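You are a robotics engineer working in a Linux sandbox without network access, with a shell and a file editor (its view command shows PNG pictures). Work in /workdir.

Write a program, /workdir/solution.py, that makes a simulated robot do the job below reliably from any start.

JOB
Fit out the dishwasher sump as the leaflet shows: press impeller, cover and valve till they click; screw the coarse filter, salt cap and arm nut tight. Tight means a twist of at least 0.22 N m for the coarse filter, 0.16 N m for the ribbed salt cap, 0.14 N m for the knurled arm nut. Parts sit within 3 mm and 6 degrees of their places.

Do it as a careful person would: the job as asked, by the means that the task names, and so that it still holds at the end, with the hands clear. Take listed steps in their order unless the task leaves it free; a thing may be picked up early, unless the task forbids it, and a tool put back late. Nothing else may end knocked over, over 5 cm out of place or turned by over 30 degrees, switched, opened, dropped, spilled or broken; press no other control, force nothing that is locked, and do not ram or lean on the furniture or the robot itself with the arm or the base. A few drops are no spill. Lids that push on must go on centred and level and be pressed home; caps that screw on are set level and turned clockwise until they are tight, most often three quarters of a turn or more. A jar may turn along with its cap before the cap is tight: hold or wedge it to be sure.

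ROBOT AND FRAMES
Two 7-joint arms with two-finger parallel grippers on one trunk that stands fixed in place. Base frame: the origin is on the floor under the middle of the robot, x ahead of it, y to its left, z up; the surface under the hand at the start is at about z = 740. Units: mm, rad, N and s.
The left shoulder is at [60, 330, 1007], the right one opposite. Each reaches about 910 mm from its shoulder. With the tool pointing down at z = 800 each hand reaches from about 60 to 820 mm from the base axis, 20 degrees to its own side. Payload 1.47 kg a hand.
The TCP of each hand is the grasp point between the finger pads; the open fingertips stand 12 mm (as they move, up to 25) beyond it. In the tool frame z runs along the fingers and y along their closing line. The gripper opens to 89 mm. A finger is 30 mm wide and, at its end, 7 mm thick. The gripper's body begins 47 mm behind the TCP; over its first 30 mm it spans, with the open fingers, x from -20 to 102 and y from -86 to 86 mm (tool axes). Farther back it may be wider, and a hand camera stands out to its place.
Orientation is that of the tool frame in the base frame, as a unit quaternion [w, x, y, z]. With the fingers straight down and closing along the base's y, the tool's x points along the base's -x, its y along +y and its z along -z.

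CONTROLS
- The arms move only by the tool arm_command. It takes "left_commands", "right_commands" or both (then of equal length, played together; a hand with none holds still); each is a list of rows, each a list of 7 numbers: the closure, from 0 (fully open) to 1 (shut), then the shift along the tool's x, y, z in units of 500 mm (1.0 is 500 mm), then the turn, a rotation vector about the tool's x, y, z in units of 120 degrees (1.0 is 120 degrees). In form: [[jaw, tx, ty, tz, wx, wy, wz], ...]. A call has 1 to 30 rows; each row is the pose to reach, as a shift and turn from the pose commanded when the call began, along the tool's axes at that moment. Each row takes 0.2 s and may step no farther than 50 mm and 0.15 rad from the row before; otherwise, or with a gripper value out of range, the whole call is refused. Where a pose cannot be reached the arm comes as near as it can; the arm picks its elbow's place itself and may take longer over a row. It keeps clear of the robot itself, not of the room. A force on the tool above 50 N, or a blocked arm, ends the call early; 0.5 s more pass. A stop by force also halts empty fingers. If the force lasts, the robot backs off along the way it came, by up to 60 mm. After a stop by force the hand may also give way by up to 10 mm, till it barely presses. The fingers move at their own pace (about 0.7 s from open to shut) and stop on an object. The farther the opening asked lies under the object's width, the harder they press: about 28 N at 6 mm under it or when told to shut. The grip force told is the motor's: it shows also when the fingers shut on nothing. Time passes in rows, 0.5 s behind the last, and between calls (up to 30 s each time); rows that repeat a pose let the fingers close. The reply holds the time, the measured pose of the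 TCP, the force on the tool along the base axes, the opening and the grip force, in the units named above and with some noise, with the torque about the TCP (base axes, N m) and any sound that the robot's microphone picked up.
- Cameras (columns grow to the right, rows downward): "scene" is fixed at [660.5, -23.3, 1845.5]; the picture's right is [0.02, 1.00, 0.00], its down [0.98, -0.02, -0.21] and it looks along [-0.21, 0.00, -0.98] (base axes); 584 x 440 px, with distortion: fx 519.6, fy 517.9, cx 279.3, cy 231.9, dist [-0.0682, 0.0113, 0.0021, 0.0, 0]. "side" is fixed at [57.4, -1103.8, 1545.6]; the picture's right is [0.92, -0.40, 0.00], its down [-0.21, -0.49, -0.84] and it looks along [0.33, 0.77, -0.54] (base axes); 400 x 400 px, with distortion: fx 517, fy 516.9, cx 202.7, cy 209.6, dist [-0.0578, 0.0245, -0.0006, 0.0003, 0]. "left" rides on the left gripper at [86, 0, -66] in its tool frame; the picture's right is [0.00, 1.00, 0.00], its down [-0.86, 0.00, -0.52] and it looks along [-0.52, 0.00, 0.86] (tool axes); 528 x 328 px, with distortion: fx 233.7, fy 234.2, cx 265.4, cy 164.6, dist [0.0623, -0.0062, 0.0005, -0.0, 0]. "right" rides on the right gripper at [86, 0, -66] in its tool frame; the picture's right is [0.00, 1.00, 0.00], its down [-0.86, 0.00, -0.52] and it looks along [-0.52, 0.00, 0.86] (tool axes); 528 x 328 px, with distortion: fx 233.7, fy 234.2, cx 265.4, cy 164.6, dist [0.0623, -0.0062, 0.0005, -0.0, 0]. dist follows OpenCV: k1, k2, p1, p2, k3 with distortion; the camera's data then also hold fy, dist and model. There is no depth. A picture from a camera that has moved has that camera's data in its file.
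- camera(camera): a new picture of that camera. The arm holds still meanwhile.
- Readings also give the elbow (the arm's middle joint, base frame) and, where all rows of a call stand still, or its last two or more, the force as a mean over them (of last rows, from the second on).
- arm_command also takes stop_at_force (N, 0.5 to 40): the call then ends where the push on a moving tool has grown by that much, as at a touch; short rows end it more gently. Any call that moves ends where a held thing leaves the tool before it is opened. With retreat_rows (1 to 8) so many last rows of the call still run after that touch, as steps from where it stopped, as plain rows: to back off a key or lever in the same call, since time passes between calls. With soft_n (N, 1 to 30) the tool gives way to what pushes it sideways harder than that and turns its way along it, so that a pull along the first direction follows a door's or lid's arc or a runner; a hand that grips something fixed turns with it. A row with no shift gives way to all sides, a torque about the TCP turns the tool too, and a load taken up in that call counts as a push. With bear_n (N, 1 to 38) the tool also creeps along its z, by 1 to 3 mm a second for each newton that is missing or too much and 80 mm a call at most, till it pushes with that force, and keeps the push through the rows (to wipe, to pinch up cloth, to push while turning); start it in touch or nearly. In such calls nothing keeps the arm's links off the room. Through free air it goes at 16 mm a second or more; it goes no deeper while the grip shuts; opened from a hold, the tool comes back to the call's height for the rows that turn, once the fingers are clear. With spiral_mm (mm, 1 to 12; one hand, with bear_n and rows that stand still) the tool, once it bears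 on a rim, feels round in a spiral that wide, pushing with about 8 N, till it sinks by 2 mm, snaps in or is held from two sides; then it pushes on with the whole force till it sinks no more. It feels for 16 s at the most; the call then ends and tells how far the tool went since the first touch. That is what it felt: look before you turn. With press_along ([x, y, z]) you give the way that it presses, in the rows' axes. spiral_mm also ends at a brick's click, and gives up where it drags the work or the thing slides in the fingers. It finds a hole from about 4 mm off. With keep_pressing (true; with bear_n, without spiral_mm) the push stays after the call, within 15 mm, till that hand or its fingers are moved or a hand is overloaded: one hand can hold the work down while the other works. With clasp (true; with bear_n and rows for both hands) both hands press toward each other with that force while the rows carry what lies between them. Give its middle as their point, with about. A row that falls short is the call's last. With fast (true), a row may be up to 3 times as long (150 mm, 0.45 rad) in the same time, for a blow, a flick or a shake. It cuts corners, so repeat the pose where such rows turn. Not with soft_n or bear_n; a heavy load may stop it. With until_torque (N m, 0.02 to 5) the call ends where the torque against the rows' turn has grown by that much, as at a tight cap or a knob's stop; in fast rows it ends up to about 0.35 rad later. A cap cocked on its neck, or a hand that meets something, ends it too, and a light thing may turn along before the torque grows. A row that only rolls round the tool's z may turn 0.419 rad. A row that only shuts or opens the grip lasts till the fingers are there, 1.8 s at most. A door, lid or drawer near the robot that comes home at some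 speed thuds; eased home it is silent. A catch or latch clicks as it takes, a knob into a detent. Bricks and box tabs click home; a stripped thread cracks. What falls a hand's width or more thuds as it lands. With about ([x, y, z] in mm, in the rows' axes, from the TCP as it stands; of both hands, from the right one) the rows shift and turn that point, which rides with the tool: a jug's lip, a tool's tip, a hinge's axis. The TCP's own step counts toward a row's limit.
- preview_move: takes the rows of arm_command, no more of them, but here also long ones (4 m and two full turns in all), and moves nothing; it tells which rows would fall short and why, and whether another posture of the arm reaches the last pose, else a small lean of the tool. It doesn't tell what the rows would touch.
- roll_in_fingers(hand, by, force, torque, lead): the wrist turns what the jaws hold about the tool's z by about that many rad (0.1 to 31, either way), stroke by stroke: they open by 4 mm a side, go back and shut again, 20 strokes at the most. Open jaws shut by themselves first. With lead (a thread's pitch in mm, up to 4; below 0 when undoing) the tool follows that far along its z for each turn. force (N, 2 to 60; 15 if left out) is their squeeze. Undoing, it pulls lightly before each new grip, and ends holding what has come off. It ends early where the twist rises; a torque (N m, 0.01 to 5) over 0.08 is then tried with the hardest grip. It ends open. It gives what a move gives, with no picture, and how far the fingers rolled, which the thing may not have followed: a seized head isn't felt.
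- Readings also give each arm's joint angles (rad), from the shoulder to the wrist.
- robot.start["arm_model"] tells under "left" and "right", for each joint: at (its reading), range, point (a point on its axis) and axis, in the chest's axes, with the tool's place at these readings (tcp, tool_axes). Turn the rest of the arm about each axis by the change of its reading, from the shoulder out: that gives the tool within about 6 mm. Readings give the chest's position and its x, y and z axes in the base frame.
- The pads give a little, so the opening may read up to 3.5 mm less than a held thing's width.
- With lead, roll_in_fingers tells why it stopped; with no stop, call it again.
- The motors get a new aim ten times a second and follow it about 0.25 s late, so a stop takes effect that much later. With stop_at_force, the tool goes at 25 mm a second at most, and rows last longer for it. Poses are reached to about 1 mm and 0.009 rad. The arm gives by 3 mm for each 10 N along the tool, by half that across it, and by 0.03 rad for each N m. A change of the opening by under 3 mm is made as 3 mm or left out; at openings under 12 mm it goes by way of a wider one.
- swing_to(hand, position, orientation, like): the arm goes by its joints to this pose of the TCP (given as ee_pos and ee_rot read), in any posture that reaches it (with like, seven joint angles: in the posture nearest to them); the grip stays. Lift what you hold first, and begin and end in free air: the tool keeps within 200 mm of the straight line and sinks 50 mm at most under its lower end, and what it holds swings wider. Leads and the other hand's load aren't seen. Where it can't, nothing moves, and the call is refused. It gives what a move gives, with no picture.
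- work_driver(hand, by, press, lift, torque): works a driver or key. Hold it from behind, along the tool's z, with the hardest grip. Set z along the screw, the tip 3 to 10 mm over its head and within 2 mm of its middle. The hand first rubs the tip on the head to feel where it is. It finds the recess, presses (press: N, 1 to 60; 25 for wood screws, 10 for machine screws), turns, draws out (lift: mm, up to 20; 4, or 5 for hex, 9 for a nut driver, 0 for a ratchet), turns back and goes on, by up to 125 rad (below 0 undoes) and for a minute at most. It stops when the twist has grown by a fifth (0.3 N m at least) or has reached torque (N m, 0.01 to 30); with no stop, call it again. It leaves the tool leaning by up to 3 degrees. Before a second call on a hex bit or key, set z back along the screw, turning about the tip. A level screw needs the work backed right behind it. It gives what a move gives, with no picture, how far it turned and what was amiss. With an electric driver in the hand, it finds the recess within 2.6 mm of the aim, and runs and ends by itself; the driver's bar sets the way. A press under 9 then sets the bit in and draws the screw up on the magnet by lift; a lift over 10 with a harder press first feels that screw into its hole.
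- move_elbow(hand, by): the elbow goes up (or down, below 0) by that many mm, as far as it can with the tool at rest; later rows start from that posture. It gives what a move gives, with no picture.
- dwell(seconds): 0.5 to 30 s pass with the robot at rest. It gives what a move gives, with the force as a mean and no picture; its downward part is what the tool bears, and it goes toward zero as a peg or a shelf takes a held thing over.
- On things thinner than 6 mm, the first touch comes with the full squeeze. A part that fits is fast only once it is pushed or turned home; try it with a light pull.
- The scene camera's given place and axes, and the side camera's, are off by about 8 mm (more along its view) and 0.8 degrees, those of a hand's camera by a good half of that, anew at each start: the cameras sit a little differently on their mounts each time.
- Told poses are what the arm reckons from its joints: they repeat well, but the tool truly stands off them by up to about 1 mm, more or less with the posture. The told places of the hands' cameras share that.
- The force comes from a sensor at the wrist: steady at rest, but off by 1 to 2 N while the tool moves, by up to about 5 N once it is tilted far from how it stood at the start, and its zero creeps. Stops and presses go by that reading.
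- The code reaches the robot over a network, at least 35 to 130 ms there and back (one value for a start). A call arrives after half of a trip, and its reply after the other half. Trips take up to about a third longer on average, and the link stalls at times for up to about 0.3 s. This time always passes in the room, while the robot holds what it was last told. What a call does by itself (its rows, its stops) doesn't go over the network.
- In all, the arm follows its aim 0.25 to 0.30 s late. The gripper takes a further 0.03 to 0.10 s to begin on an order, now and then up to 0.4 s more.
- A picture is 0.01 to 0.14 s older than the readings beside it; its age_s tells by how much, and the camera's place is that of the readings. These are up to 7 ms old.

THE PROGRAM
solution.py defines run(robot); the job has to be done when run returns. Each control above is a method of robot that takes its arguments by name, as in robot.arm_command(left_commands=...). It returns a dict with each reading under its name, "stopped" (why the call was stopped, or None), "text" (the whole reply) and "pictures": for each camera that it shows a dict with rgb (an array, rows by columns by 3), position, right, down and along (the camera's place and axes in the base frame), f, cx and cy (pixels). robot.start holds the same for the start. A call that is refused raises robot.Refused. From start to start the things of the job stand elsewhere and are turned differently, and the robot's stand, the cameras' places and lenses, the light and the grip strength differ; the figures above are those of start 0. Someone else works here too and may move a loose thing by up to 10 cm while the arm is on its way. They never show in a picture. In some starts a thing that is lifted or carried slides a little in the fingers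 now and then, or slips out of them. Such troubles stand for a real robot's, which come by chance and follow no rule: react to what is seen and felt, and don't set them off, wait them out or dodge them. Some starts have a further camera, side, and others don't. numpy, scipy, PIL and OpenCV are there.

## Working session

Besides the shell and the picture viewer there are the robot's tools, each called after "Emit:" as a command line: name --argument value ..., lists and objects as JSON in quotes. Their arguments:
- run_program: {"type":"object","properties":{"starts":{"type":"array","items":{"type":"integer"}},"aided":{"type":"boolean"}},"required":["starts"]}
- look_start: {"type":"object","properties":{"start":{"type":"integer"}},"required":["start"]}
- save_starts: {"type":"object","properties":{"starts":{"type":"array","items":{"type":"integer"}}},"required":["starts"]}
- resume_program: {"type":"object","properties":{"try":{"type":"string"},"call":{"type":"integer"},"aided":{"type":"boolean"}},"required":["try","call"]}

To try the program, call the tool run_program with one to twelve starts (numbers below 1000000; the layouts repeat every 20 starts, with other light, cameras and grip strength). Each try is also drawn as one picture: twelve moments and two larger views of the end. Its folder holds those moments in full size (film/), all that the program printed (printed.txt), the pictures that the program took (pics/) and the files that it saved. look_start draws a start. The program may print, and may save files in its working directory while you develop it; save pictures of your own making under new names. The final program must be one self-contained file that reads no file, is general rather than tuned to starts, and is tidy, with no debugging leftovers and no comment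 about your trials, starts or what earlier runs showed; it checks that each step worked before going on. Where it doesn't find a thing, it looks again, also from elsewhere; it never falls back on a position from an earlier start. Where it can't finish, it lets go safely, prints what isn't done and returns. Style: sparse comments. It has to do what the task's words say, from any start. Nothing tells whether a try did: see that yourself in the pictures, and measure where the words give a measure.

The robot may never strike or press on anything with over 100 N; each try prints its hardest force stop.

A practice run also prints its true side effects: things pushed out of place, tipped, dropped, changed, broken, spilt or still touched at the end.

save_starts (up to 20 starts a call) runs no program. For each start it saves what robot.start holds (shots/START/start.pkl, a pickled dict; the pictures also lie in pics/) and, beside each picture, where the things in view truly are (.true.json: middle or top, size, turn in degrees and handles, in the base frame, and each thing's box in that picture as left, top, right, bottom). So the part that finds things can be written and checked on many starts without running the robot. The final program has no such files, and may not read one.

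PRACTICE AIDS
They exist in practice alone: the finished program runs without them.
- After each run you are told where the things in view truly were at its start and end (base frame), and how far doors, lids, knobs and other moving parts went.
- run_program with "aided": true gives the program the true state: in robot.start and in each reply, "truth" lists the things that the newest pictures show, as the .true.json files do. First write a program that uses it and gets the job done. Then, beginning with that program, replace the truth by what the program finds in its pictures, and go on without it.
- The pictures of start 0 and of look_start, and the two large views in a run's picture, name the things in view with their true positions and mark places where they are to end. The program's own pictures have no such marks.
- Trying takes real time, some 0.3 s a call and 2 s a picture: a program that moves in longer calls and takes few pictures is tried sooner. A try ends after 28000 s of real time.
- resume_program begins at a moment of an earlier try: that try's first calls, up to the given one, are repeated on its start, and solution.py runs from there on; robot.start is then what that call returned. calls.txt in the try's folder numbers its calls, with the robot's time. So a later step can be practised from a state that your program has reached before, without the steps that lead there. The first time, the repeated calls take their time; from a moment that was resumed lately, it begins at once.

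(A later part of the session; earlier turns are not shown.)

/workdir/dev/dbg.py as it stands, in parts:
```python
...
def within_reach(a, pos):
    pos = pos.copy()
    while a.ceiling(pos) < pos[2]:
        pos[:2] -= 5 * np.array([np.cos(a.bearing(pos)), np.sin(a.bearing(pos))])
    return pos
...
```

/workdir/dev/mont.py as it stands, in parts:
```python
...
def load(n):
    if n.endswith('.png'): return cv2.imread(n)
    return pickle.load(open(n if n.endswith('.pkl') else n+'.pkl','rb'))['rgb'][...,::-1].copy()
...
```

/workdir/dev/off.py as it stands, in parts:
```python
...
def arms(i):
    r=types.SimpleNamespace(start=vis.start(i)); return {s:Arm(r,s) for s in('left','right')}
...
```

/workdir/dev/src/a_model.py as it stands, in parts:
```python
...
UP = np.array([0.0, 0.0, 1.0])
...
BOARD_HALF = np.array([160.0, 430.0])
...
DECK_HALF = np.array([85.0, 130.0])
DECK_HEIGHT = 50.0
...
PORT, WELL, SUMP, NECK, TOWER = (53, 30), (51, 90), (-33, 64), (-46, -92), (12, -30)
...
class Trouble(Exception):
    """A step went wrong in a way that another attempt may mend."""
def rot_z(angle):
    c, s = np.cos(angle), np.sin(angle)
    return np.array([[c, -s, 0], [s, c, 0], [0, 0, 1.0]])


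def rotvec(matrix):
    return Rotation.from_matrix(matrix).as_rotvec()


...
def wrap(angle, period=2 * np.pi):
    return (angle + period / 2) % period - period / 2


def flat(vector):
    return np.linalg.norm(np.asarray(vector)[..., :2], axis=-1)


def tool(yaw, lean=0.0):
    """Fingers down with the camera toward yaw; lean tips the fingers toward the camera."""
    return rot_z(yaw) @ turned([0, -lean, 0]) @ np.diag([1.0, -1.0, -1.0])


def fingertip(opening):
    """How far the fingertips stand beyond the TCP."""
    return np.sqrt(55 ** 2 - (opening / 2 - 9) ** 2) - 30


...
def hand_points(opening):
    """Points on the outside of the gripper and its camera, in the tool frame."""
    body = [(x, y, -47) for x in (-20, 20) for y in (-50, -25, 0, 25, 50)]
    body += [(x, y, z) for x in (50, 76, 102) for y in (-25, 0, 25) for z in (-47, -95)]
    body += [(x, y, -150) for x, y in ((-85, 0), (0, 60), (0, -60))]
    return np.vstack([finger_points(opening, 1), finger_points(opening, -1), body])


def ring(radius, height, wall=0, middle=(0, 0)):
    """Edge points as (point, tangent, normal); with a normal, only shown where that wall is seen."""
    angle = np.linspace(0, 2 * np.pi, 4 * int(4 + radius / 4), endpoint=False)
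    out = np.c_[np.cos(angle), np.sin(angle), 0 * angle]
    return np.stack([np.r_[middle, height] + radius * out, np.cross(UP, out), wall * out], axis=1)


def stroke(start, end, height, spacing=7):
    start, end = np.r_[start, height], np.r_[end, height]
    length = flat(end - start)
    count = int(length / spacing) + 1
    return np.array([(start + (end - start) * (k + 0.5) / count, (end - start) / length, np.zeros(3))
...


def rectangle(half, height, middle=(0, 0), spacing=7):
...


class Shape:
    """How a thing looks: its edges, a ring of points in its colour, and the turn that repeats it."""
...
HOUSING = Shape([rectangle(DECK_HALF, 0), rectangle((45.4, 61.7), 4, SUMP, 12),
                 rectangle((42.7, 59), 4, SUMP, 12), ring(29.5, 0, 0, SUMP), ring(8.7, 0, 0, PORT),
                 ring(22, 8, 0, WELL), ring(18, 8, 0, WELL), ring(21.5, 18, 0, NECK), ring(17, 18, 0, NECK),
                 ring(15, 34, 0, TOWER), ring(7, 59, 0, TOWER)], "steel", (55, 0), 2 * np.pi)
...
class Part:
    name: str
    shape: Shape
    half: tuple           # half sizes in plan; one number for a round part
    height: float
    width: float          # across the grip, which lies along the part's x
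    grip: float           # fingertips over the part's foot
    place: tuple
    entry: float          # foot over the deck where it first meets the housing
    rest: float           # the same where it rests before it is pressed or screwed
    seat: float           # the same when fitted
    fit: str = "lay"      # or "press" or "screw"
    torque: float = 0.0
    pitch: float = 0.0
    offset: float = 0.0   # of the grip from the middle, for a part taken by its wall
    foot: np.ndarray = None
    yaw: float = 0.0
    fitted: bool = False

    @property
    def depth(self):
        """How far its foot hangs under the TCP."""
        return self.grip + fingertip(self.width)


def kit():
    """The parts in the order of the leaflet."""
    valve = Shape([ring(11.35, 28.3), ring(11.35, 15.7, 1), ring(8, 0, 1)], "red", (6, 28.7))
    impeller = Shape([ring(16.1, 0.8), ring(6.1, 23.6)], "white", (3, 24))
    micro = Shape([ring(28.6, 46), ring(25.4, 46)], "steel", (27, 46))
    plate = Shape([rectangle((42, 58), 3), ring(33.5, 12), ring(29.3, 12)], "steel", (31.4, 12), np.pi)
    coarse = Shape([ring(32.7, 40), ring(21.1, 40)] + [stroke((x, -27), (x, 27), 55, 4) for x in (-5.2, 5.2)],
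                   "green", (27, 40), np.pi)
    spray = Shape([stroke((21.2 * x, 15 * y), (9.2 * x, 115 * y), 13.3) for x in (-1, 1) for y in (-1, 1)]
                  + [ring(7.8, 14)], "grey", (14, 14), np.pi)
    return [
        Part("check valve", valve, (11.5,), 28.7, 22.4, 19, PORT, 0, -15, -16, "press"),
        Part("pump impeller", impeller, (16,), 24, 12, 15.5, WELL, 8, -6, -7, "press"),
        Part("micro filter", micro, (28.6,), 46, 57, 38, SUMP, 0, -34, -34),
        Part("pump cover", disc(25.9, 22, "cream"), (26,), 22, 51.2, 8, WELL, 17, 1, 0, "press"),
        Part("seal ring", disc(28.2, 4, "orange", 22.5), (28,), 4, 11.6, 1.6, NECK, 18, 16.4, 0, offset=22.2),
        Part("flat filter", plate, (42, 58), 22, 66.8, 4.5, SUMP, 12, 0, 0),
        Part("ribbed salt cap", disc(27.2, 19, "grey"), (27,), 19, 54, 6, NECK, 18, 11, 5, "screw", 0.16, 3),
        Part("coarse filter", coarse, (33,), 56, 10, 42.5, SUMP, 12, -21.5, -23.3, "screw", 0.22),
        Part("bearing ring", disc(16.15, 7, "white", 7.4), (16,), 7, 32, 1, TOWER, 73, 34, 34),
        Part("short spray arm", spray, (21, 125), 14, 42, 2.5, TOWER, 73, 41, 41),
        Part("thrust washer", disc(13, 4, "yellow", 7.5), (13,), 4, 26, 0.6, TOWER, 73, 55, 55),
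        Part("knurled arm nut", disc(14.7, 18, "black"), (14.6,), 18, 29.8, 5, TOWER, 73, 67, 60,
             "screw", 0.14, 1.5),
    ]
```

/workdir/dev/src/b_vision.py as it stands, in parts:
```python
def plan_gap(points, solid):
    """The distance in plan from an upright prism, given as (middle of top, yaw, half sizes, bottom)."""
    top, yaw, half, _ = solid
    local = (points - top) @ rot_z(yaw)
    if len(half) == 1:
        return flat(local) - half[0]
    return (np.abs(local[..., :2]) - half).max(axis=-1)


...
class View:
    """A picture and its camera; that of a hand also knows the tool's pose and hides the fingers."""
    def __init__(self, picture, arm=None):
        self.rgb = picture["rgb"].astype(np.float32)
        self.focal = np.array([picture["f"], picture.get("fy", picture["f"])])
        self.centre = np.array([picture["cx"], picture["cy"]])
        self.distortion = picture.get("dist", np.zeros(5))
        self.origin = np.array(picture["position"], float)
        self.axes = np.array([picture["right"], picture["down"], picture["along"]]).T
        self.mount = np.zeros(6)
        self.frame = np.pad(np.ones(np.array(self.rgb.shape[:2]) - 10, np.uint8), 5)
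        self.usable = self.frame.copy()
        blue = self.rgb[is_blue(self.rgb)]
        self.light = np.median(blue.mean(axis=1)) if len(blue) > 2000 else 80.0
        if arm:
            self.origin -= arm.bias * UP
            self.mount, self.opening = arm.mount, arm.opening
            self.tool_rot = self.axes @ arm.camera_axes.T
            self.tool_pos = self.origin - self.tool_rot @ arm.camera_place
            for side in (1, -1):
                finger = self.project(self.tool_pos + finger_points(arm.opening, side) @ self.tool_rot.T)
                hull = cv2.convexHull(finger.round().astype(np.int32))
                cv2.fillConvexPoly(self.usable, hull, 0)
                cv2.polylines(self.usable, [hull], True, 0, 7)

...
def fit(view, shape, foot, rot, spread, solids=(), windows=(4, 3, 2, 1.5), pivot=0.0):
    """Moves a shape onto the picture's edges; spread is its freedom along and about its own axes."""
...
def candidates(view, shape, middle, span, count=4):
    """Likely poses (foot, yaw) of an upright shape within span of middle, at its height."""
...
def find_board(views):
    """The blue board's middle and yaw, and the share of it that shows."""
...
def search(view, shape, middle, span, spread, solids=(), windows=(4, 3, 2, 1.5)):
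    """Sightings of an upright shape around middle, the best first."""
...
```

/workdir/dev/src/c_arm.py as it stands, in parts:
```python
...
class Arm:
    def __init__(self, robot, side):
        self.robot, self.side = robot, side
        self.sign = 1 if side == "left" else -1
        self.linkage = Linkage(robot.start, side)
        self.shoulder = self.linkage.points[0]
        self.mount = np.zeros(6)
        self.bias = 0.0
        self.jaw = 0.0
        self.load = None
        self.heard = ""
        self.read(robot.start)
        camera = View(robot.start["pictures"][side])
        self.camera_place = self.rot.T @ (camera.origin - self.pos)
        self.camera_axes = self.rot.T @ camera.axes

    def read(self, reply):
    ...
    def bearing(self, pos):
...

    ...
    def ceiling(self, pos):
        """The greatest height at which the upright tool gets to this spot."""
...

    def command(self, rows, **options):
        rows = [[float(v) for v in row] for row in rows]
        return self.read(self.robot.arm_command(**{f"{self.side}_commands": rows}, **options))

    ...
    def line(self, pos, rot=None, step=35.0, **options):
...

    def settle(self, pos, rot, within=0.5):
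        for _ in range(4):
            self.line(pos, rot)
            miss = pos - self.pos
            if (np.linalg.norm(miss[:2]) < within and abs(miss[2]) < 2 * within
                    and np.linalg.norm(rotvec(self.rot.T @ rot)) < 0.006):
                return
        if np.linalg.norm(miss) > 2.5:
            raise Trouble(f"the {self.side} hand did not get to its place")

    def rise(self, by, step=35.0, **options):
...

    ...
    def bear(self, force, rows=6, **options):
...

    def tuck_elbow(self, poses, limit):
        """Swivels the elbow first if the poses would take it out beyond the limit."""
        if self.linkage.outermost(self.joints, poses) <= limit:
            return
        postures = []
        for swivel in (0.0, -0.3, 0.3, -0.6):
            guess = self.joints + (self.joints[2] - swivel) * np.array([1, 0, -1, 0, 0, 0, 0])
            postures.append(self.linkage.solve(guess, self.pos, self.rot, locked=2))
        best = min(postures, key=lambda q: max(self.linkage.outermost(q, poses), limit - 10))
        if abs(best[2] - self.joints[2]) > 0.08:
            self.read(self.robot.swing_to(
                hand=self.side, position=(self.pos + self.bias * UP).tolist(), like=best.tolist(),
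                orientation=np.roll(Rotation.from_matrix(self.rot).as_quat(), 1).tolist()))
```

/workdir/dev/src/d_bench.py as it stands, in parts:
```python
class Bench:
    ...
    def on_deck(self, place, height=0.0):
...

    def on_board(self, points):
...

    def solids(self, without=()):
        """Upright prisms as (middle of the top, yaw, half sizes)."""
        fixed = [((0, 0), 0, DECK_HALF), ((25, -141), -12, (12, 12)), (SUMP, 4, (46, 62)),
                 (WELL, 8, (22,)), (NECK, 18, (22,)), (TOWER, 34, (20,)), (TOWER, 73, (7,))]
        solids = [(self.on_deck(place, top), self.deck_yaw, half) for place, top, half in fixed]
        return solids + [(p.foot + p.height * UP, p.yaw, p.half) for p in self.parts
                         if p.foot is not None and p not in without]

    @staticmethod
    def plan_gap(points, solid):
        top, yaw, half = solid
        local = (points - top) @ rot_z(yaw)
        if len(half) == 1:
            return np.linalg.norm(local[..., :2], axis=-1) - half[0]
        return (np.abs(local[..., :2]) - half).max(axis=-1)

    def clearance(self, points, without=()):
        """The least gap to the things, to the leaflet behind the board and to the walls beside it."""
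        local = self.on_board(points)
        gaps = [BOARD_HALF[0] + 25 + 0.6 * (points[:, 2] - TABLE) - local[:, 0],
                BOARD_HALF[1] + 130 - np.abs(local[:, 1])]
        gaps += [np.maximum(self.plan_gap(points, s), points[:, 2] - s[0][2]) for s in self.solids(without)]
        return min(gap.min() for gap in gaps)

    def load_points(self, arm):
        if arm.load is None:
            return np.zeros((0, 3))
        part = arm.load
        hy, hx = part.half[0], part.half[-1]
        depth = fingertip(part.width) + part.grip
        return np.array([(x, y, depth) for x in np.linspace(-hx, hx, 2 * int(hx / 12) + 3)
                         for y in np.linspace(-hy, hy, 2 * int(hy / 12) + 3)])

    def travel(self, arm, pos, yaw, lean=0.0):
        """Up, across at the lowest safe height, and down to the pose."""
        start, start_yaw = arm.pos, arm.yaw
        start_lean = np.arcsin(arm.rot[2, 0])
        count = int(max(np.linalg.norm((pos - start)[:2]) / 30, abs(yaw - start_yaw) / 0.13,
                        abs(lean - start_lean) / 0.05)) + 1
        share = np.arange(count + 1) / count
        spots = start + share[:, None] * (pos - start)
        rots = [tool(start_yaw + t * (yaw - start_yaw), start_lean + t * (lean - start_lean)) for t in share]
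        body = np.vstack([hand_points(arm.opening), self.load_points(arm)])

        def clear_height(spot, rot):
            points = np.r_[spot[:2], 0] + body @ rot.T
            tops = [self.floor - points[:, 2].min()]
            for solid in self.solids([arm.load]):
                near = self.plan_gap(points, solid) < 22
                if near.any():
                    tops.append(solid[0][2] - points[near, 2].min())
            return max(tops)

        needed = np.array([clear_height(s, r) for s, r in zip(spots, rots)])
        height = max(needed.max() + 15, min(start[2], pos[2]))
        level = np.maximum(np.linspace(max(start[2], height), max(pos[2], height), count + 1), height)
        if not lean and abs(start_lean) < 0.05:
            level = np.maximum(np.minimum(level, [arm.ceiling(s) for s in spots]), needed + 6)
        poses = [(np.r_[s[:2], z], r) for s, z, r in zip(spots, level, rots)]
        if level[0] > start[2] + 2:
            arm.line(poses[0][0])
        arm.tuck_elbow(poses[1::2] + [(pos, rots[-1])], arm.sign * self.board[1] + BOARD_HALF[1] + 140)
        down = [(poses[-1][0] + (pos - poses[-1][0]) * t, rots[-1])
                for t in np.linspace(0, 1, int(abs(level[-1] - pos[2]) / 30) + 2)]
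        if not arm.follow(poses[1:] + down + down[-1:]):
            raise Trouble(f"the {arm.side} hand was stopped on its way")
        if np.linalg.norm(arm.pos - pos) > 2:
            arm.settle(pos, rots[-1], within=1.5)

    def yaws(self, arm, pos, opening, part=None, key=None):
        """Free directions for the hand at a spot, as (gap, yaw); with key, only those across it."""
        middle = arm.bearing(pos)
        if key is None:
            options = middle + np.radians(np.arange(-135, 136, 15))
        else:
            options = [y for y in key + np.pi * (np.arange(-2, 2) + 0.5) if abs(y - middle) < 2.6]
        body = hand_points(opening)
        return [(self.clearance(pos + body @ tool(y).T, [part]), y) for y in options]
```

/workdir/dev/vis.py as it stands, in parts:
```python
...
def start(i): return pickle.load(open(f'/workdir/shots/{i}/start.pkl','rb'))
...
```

View /tmp/a07.png

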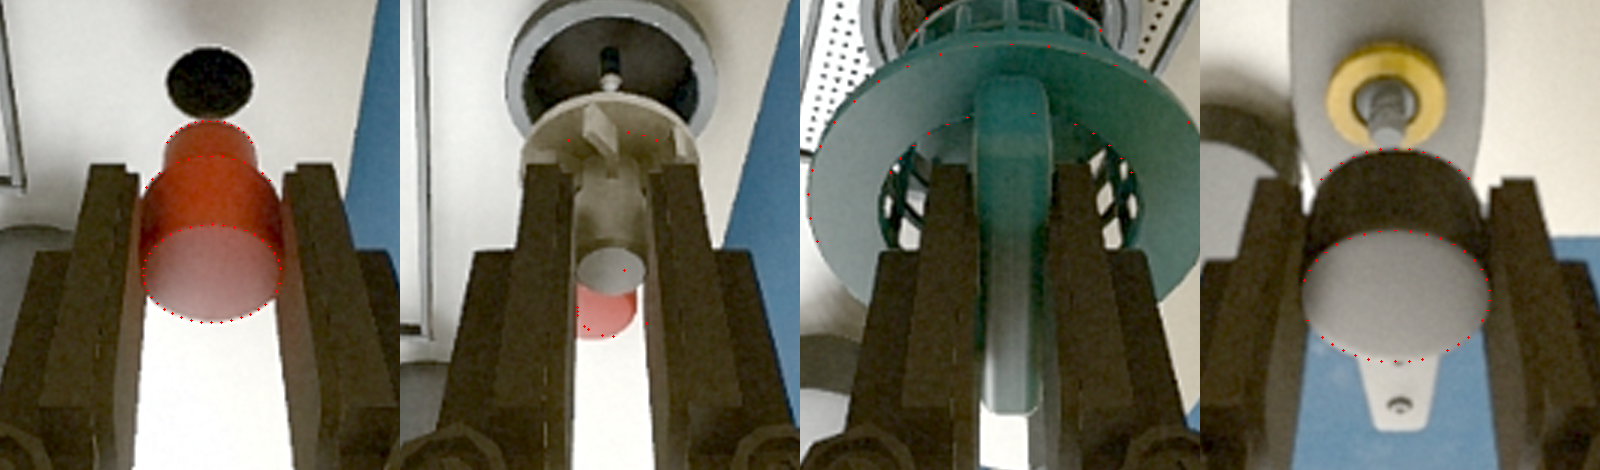

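```bash
cd /workdir/dev; python3 - <<'EOF'
s=open('src/a_model.py').read()
s=s.replace('[ring(11.35, 28.3), ring(11.35, 15.7, 1), ring(8, 0, 1)]','[ring(10.9, 28.3), ring(11.5, 15, 1), ring(8.3, 0, 1)]').replace('ring(6.1, 23.6)','ring(5.9, 23.7)')
s=s.replace('[ring(28.6, 46), ring(25.4, 46)]','[ring(28.6, 45.6), ring(25.6, 45.6), ring(28.6, 0, 1)]').replace('[ring(32.7, 40), ring(21.1, 40)] + [stroke((x, -27), (x, 27), 55, 4) for x in (-5.2, 5.2)],\n                   "green"','[ring(32.8, 39.6), ring(21.2, 39.6), ring(23.5, 0, 1)]\n                   + [stroke((x, -27), (x, 27), 54.3, 4) for x in (-5.2, 5.2)], "green"')
s=s.replace('''    fitted: bool = False
''','''    tilt: float = 0.0
    fitted: bool = False
''').replace('''        return self.grip + fingertip(self.width)
''','''        return self.grip + fingertip(self.width)

    def solid(self, foot, yaw):
        return foot + self.height * UP, yaw, self.half, foot[2]
''')
open('src/a_model.py','w').write(s)
s=open('src/b_vision.py').read()
s=s.replace('''            self.origin -= arm.bias * UP
''','').replace('self.tool_pos = self.origin - self.tool_rot @ arm.camera_place','self.tool_pos = self.origin - self.tool_rot @ arm.camera_place - arm.bias * UP')
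open('src/b_vision.py','w').write(s)

s=open('src/c_arm.py').read()
s=s.replace('''        self.load = None
''','''        self.load, self.hold = None, None
''')
s=s.replace('''    def command(self, rows, **options):''','''    def within_reach(self, pos):
        pos = np.array(pos, float)
        while self.ceiling(pos) < pos[2]:
            pos -= rot_z(self.bearing(pos)) @ [5, 0, 0]
        return pos

    def look(self):
        return View(self.robot.camera(camera=self.side)["pictures"][self.side], self)

    def command(self, rows, **options):''')
s=s.replace('''    def settle(self, pos, rot, within=0.5):
        for _ in range(4):
            self.line(pos, rot)
            miss = pos - self.pos
            if (np.linalg.norm(miss[:2]) < within and abs(miss[2]) < 2 * within
                    and np.linalg.norm(rotvec(self.rot.T @ rot)) < 0.006):
                return
        if np.linalg.norm(miss) > 2.5:
            raise Trouble(f"the {self.side} hand did not get to its place")
''','''    def settle(self, pos, rot, within=0.5):
        for _ in range(6):
            miss = np.linalg.norm(pos - self.pos)
            if miss < within and np.linalg.norm(rotvec(self.rot.T @ rot)) < 0.008:
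                return
            self.line(pos, rot, step=12)
        if np.linalg.norm(pos - self.pos) > 2.5:
            raise Trouble(f"the {self.side} hand did not get to its place")
''')
s=s.replace('''    def tuck_elbow(''','''    def lower(self, height, force=6):
        """Creeps down until the tool bears, or is plainly under the height where it should."""
        for _ in range(4):
            before = self.pos[2]
            self.bear(force, int(np.clip((before - height) / (0.38 * force) + 4, 4, 30)))
            if before - self.pos[2] < 0.7 or self.force[2] - self.weight > force / 2 or self.pos[2] < height - 4:
                return

    def twist(self, angle, torque, pace):
        """Turns clockwise with a light push; tells whether the twist rose to the torque."""
        turns = np.linspace(0, angle, min(int(angle / pace), 28) + 2)[1:]
        self.command([[self.jaw, 0, 0, 0, 0, 0, t / np.radians(120)] for t in turns],
                     bear_n=4, until_torque=torque + max(self.torque[2], 0))
        return "torque" in (self.reply["stopped"] or "")

    def tuck_elbow(''').replace('self.force[2] - self.weight','self.force[2]')
open('src/c_arm.py','w').write(s)

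s=open('src/d_bench.py').read()
a=s.index('    def solids('); b=s.index('    def clearance(')
s=s[:a]+'''    def move_deck(self, middle, yaw):
        self.deck[:2], turn = middle[:2], wrap(yaw - self.deck_yaw)
        self.deck_yaw += turn
        for part in self.parts:
            if part.fitted:
                part.foot, part.yaw = self.on_deck(part.place, part.seat), part.yaw + turn

    def housing_shape(self):
        """The housing with the round parts that it already holds."""
        edges = [p.shape.edges + [np.r_[p.place, p.seat], np.zeros(3), np.zeros(3)]
                 for p in self.parts if p.fitted and p.fit != "lay" and not p.shape.period]
        return Shape([HOUSING.edges] + edges, HOUSING.colour, (55, 0), HOUSING.period)

    def solids(self, without=()):
        fixed = [((0, 0), 0, DECK_HALF), ((25, -141), -12, (12, 12)), (SUMP, 4, (46, 62)), (WELL, 8, (22,)),
                 (NECK, 18, (22,)), (TOWER, 34, (18,)), (TOWER, 59, (7,)), (TOWER, 73, (4,))]
        return ([(self.on_deck(place, top), self.deck_yaw, half, self.floor) for place, top, half in fixed]
                + [p.solid(p.foot, p.yaw) for p in self.parts if p.foot is not None and p not in without])

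'''+s[b:]
s=s.replace('self.plan_gap','plan_gap')
a=s.index('    def load_points('); b=s.index('    def travel(')
s=s[:a]+'''    @staticmethod
    def load_points(arm):
        if arm.load is None:
            return np.zeros((0, 3))
        hy, hx = arm.load.half[0], arm.load.half[-1]
        return arm.hold + np.array([(x, y, 0) for x in np.linspace(-hx, hx, 2 * int(hx / 12) + 3)
                                    for y in np.linspace(-hy, hy, 2 * int(hy / 12) + 3)])

'''+s[b:]
s=s.replace('hand_points(arm.opening), self.load_points(arm)]','hand_points(arm.opening), hand_points(89 * (1 - arm.jaw)), self.load_points(arm)]')
s=s.replace('''        if level[0] > start[2] + 2:
            arm.line(poses[0][0])
''','''        if level[0] > start[2] + 2 and not arm.line(poses[0][0]):
            raise Trouble(f"the {arm.side} hand was stopped as it rose")
''').replace('''np.linalg.norm(arm.pos - pos) > 2:
            arm.settle(pos, rots[-1], within=1.5)''','''np.linalg.norm(arm.pos - pos) > 3:
            arm.settle(pos, rots[-1], within=2)''')
a=s.index('    def yaws(')
s=s[:a]+'''    def best_yaw(self, arm, foot, part=None, key=None, liked=None):
        """(gap, yaw) for the open hand at a part's foot; with key, the fingers close along that."""
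        middle = arm.bearing(foot)
        liked = arm.yaw if liked is None else liked
        if key is None:
            options = middle + np.radians(np.arange(-135, 136, 15))
        else:
            options = [y for y in key + np.pi * (np.arange(-3, 3) + 0.5) if abs(y - middle) < 2.6]
        body = hand_points(part.width + 14) - (0, part.offset, part.depth) if part else hand_points(0) - 24 * UP
        gaps = [(self.clearance(foot + body @ tool(y).T, [part]), y) for y in options]
        return max(gaps, key=lambda g: min(g[0], 10) - abs(g[1] - liked))

    def free_spot(self, arms, near, part=None):
        """A place on the board where these hands can set the part down and take it, or touch the board."""
        room = part.half if part else (15,)
        xs, ys = (np.arange(-h + r + 8, h - r - 7, 12) for h, r in zip(BOARD_HALF, (room[0], room[-1])))
        grid = np.stack(np.broadcast_arrays(xs[:, None], ys, 0), axis=-1).reshape(-1, 3)
        spots = self.board + grid @ rot_z(self.board_yaw).T
        outline = (ring(room[0], 0) if len(room) == 1 else rectangle(room, 0))[:, 0] @ rot_z(self.board_yaw).T
        gaps = np.min([plan_gap(spots[:, None] + outline, s) for s in self.solids([part])], axis=(0, 2))
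        key = self.board_yaw if part and part.shape.period else None
        for spot in sorted(spots[gaps > 14], key=lambda s: flat(s - near)):
            if all(self.reaches(a, spot + 130 * UP) and self.best_yaw(a, spot, part, key)[0] > 8 for a in arms):
                return spot
        raise Trouble("there is no free spot on the board")

    def reaches(self, arm, pos):
        return arm.ceiling(pos) > pos[2] and arm.sign * self.on_board(pos)[1] > -170
'''
open('src/d_bench.py','w').write(s)
EOF
cat > src/e_job.py <<'EOF'
class Lookout:
    """Finds the board, the housing and the parts, and keeps the bench's record of them true."""

    def __init__(self, robot, arms, bench):
        self.robot, self.arms, self.bench = robot, arms, bench

    def park(self, arm):
        """To the end of the board, looking along it."""
        spot = self.bench.board + rot_z(self.bench.board_yaw) @ [0, arm.sign * 335, 195]
        if np.linalg.norm(arm.pos - arm.within_reach(spot)) > 10:
            arm.jaw = arm.jaw if arm.load else 0.0
            self.bench.travel(arm, arm.within_reach(spot), arm.sign * np.pi / 2)

    def go(self, arm, pos, yaw):
        self.park(self.arms[arm is self.arms[0]])
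        self.bench.travel(arm, pos, yaw)

    def survey(self):
        bench = self.bench
        views = [View(picture) for picture in self.robot.start["pictures"].values()]
        for turn in (0.8, 0.8, 0):
            bench.board, bench.board_yaw, share = find_board(views)
            if share > 0.5:
                break
            if not turn:
                raise Trouble("the kit board is not to be seen")
            for arm in self.arms:
                arm.line(arm.pos, tool(arm.yaw - turn * np.sign(arm.yaw)))
                views += [arm.look(), View(self.robot.camera(camera="scene")["pictures"]["scene"])]
        bench.deck, bench.deck_yaw = bench.board + DECK_HEIGHT * UP, bench.board_yaw
        for arm in self.arms[::-1]:
            self.calibrate(arm)
            self.park(arm)
            half = bench.board + rot_z(bench.board_yaw) @ [0, arm.sign * 260, 0]
            self.spot(arm.look(), [p for p in bench.parts if p.foot is None], half, (180, 190), 0.62)
        for part in bench.parts:
            if part.foot is None:
                self.hunt(part, bench.board)

    def calibrate(self, arm):
        """Finds the housing and, from its looks with the hand turned, how the camera sits."""
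        bench, views, sightings = self.bench, [], []
        for height, turn in ((150, -1.6), (115, 1.6), (190, 0.8), (190, -2.2), (130, 0)):
            pos = arm.within_reach(bench.deck + height * UP)
            self.go(arm, pos, arm.bearing(pos) + arm.sign * turn)
            view = arm.look()
            best = max((search(view, HOUSING, bench.deck + dz * UP, (120, 120), (20, 20, 6, 0.015, 0.015, 0.1),
                               windows=(7, 5, 4, 3, 2))[0] for dz in (-8, 0, 8)), key=lambda s: s.score)
            if best.score < 0.6:
                continue
            views.append(view)
            sightings.append(best)
            bench.move_deck(best.foot, best.yaw)
            if len(views) < 2:
                continue
            for _ in range(2):
                arm.mount[:], middle, yaw = calibrate(views, sightings, bench.deck[2])
                bench.move_deck(middle, yaw)
                sightings = [fit(v, HOUSING, bench.deck, rot_z(yaw), (2, 2, 1, 0.003, 0.003, 0.01), bench.solids(),
                                 (3, 2, 1.5)) for v in views]
            if min(s.support for s in sightings) > 0.65:
                return
            views, sightings = views[-1:], [best]
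        raise Trouble("the housing is not to be seen")

    def touch_board(self, arm):
        """Learns how far the arm's told height is off."""
        bench = self.bench
        spot = bench.free_spot([arm], bench.board + rot_z(bench.board_yaw) @ [-60, arm.sign * 170, 0])
        arm.jaw = 1.0
        self.go(arm, spot + (fingertip(0) + 14) * UP, bench.best_yaw(arm, spot)[1])
        arm.lower(spot[2] + fingertip(0))
        bias = arm.pos[2] - fingertip(0) - bench.floor
        arm.rise(25)
        if abs(bias) > 10:
            raise Trouble("the board is not where it seemed to be")
        arm.bias += bias
        arm.read(arm.reply)

    def follow_housing(self, view, extra=()):
        """Brings the housing's pose up to date from this view; tells whether it shows there."""
        bench, shape = self.bench, self.bench.housing_shape()
        solids, spread = bench.solids() + list(extra), (2, 2, 0.3, 0.002, 0.002, 0.015)
        seen = fit(view, shape, bench.deck, rot_z(bench.deck_yaw), spread, solids, (5, 3, 2, 1.5))
        if seen.support < 0.6:
            foot, yaw = candidates(view, shape, bench.deck, (110, 110))[0]
            seen = fit(view, shape, foot, rot_z(yaw), (5, 5, 0.3, 0.002, 0.002, 0.05), extra, (7, 5, 3, 2, 1.5))
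            if seen.support < 0.5 or seen.shown < 0.35:
                return False
        bench.move_deck(seen.foot, seen.yaw)
        return True

    def spot(self, view, parts, middle, span, least, levels=(0,)):
        """Looks for these parts around middle (or each around its last place); returns those it finds."""
        bench, options, found = self.bench, [], []
        for part in parts:
            spread = (3, 3, 4, 0, 0, 0.1 if part.shape.period else 0)
            for level in levels:
                centre = np.r_[(part.foot if middle is None else middle)[:2], bench.floor + level]
                options += [(s, part) for s in search(view, part.shape, centre, span, spread) if s.score > least]
        for seen, part in sorted(options, key=lambda o: -o[0].score):
            top = seen.foot + part.height * UP
            taken = any(plan_gap(top, s) < 0 and s[0][2] > top[2] - 0.3 * part.height
                        or plan_gap(top, s) < 0 and s[3] < top[2] < s[0][2] + 40 and s[2] is not DECK_HALF and len(levels) == 1
                        for s in bench.solids([p for p in parts if p not in found]))
            if part not in found and not taken:
                part.foot, part.yaw, part.tilt = seen.foot, seen.yaw, 0.0
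                found.append(part)
        return found
EOF
echo
```

```text
(no output)
```

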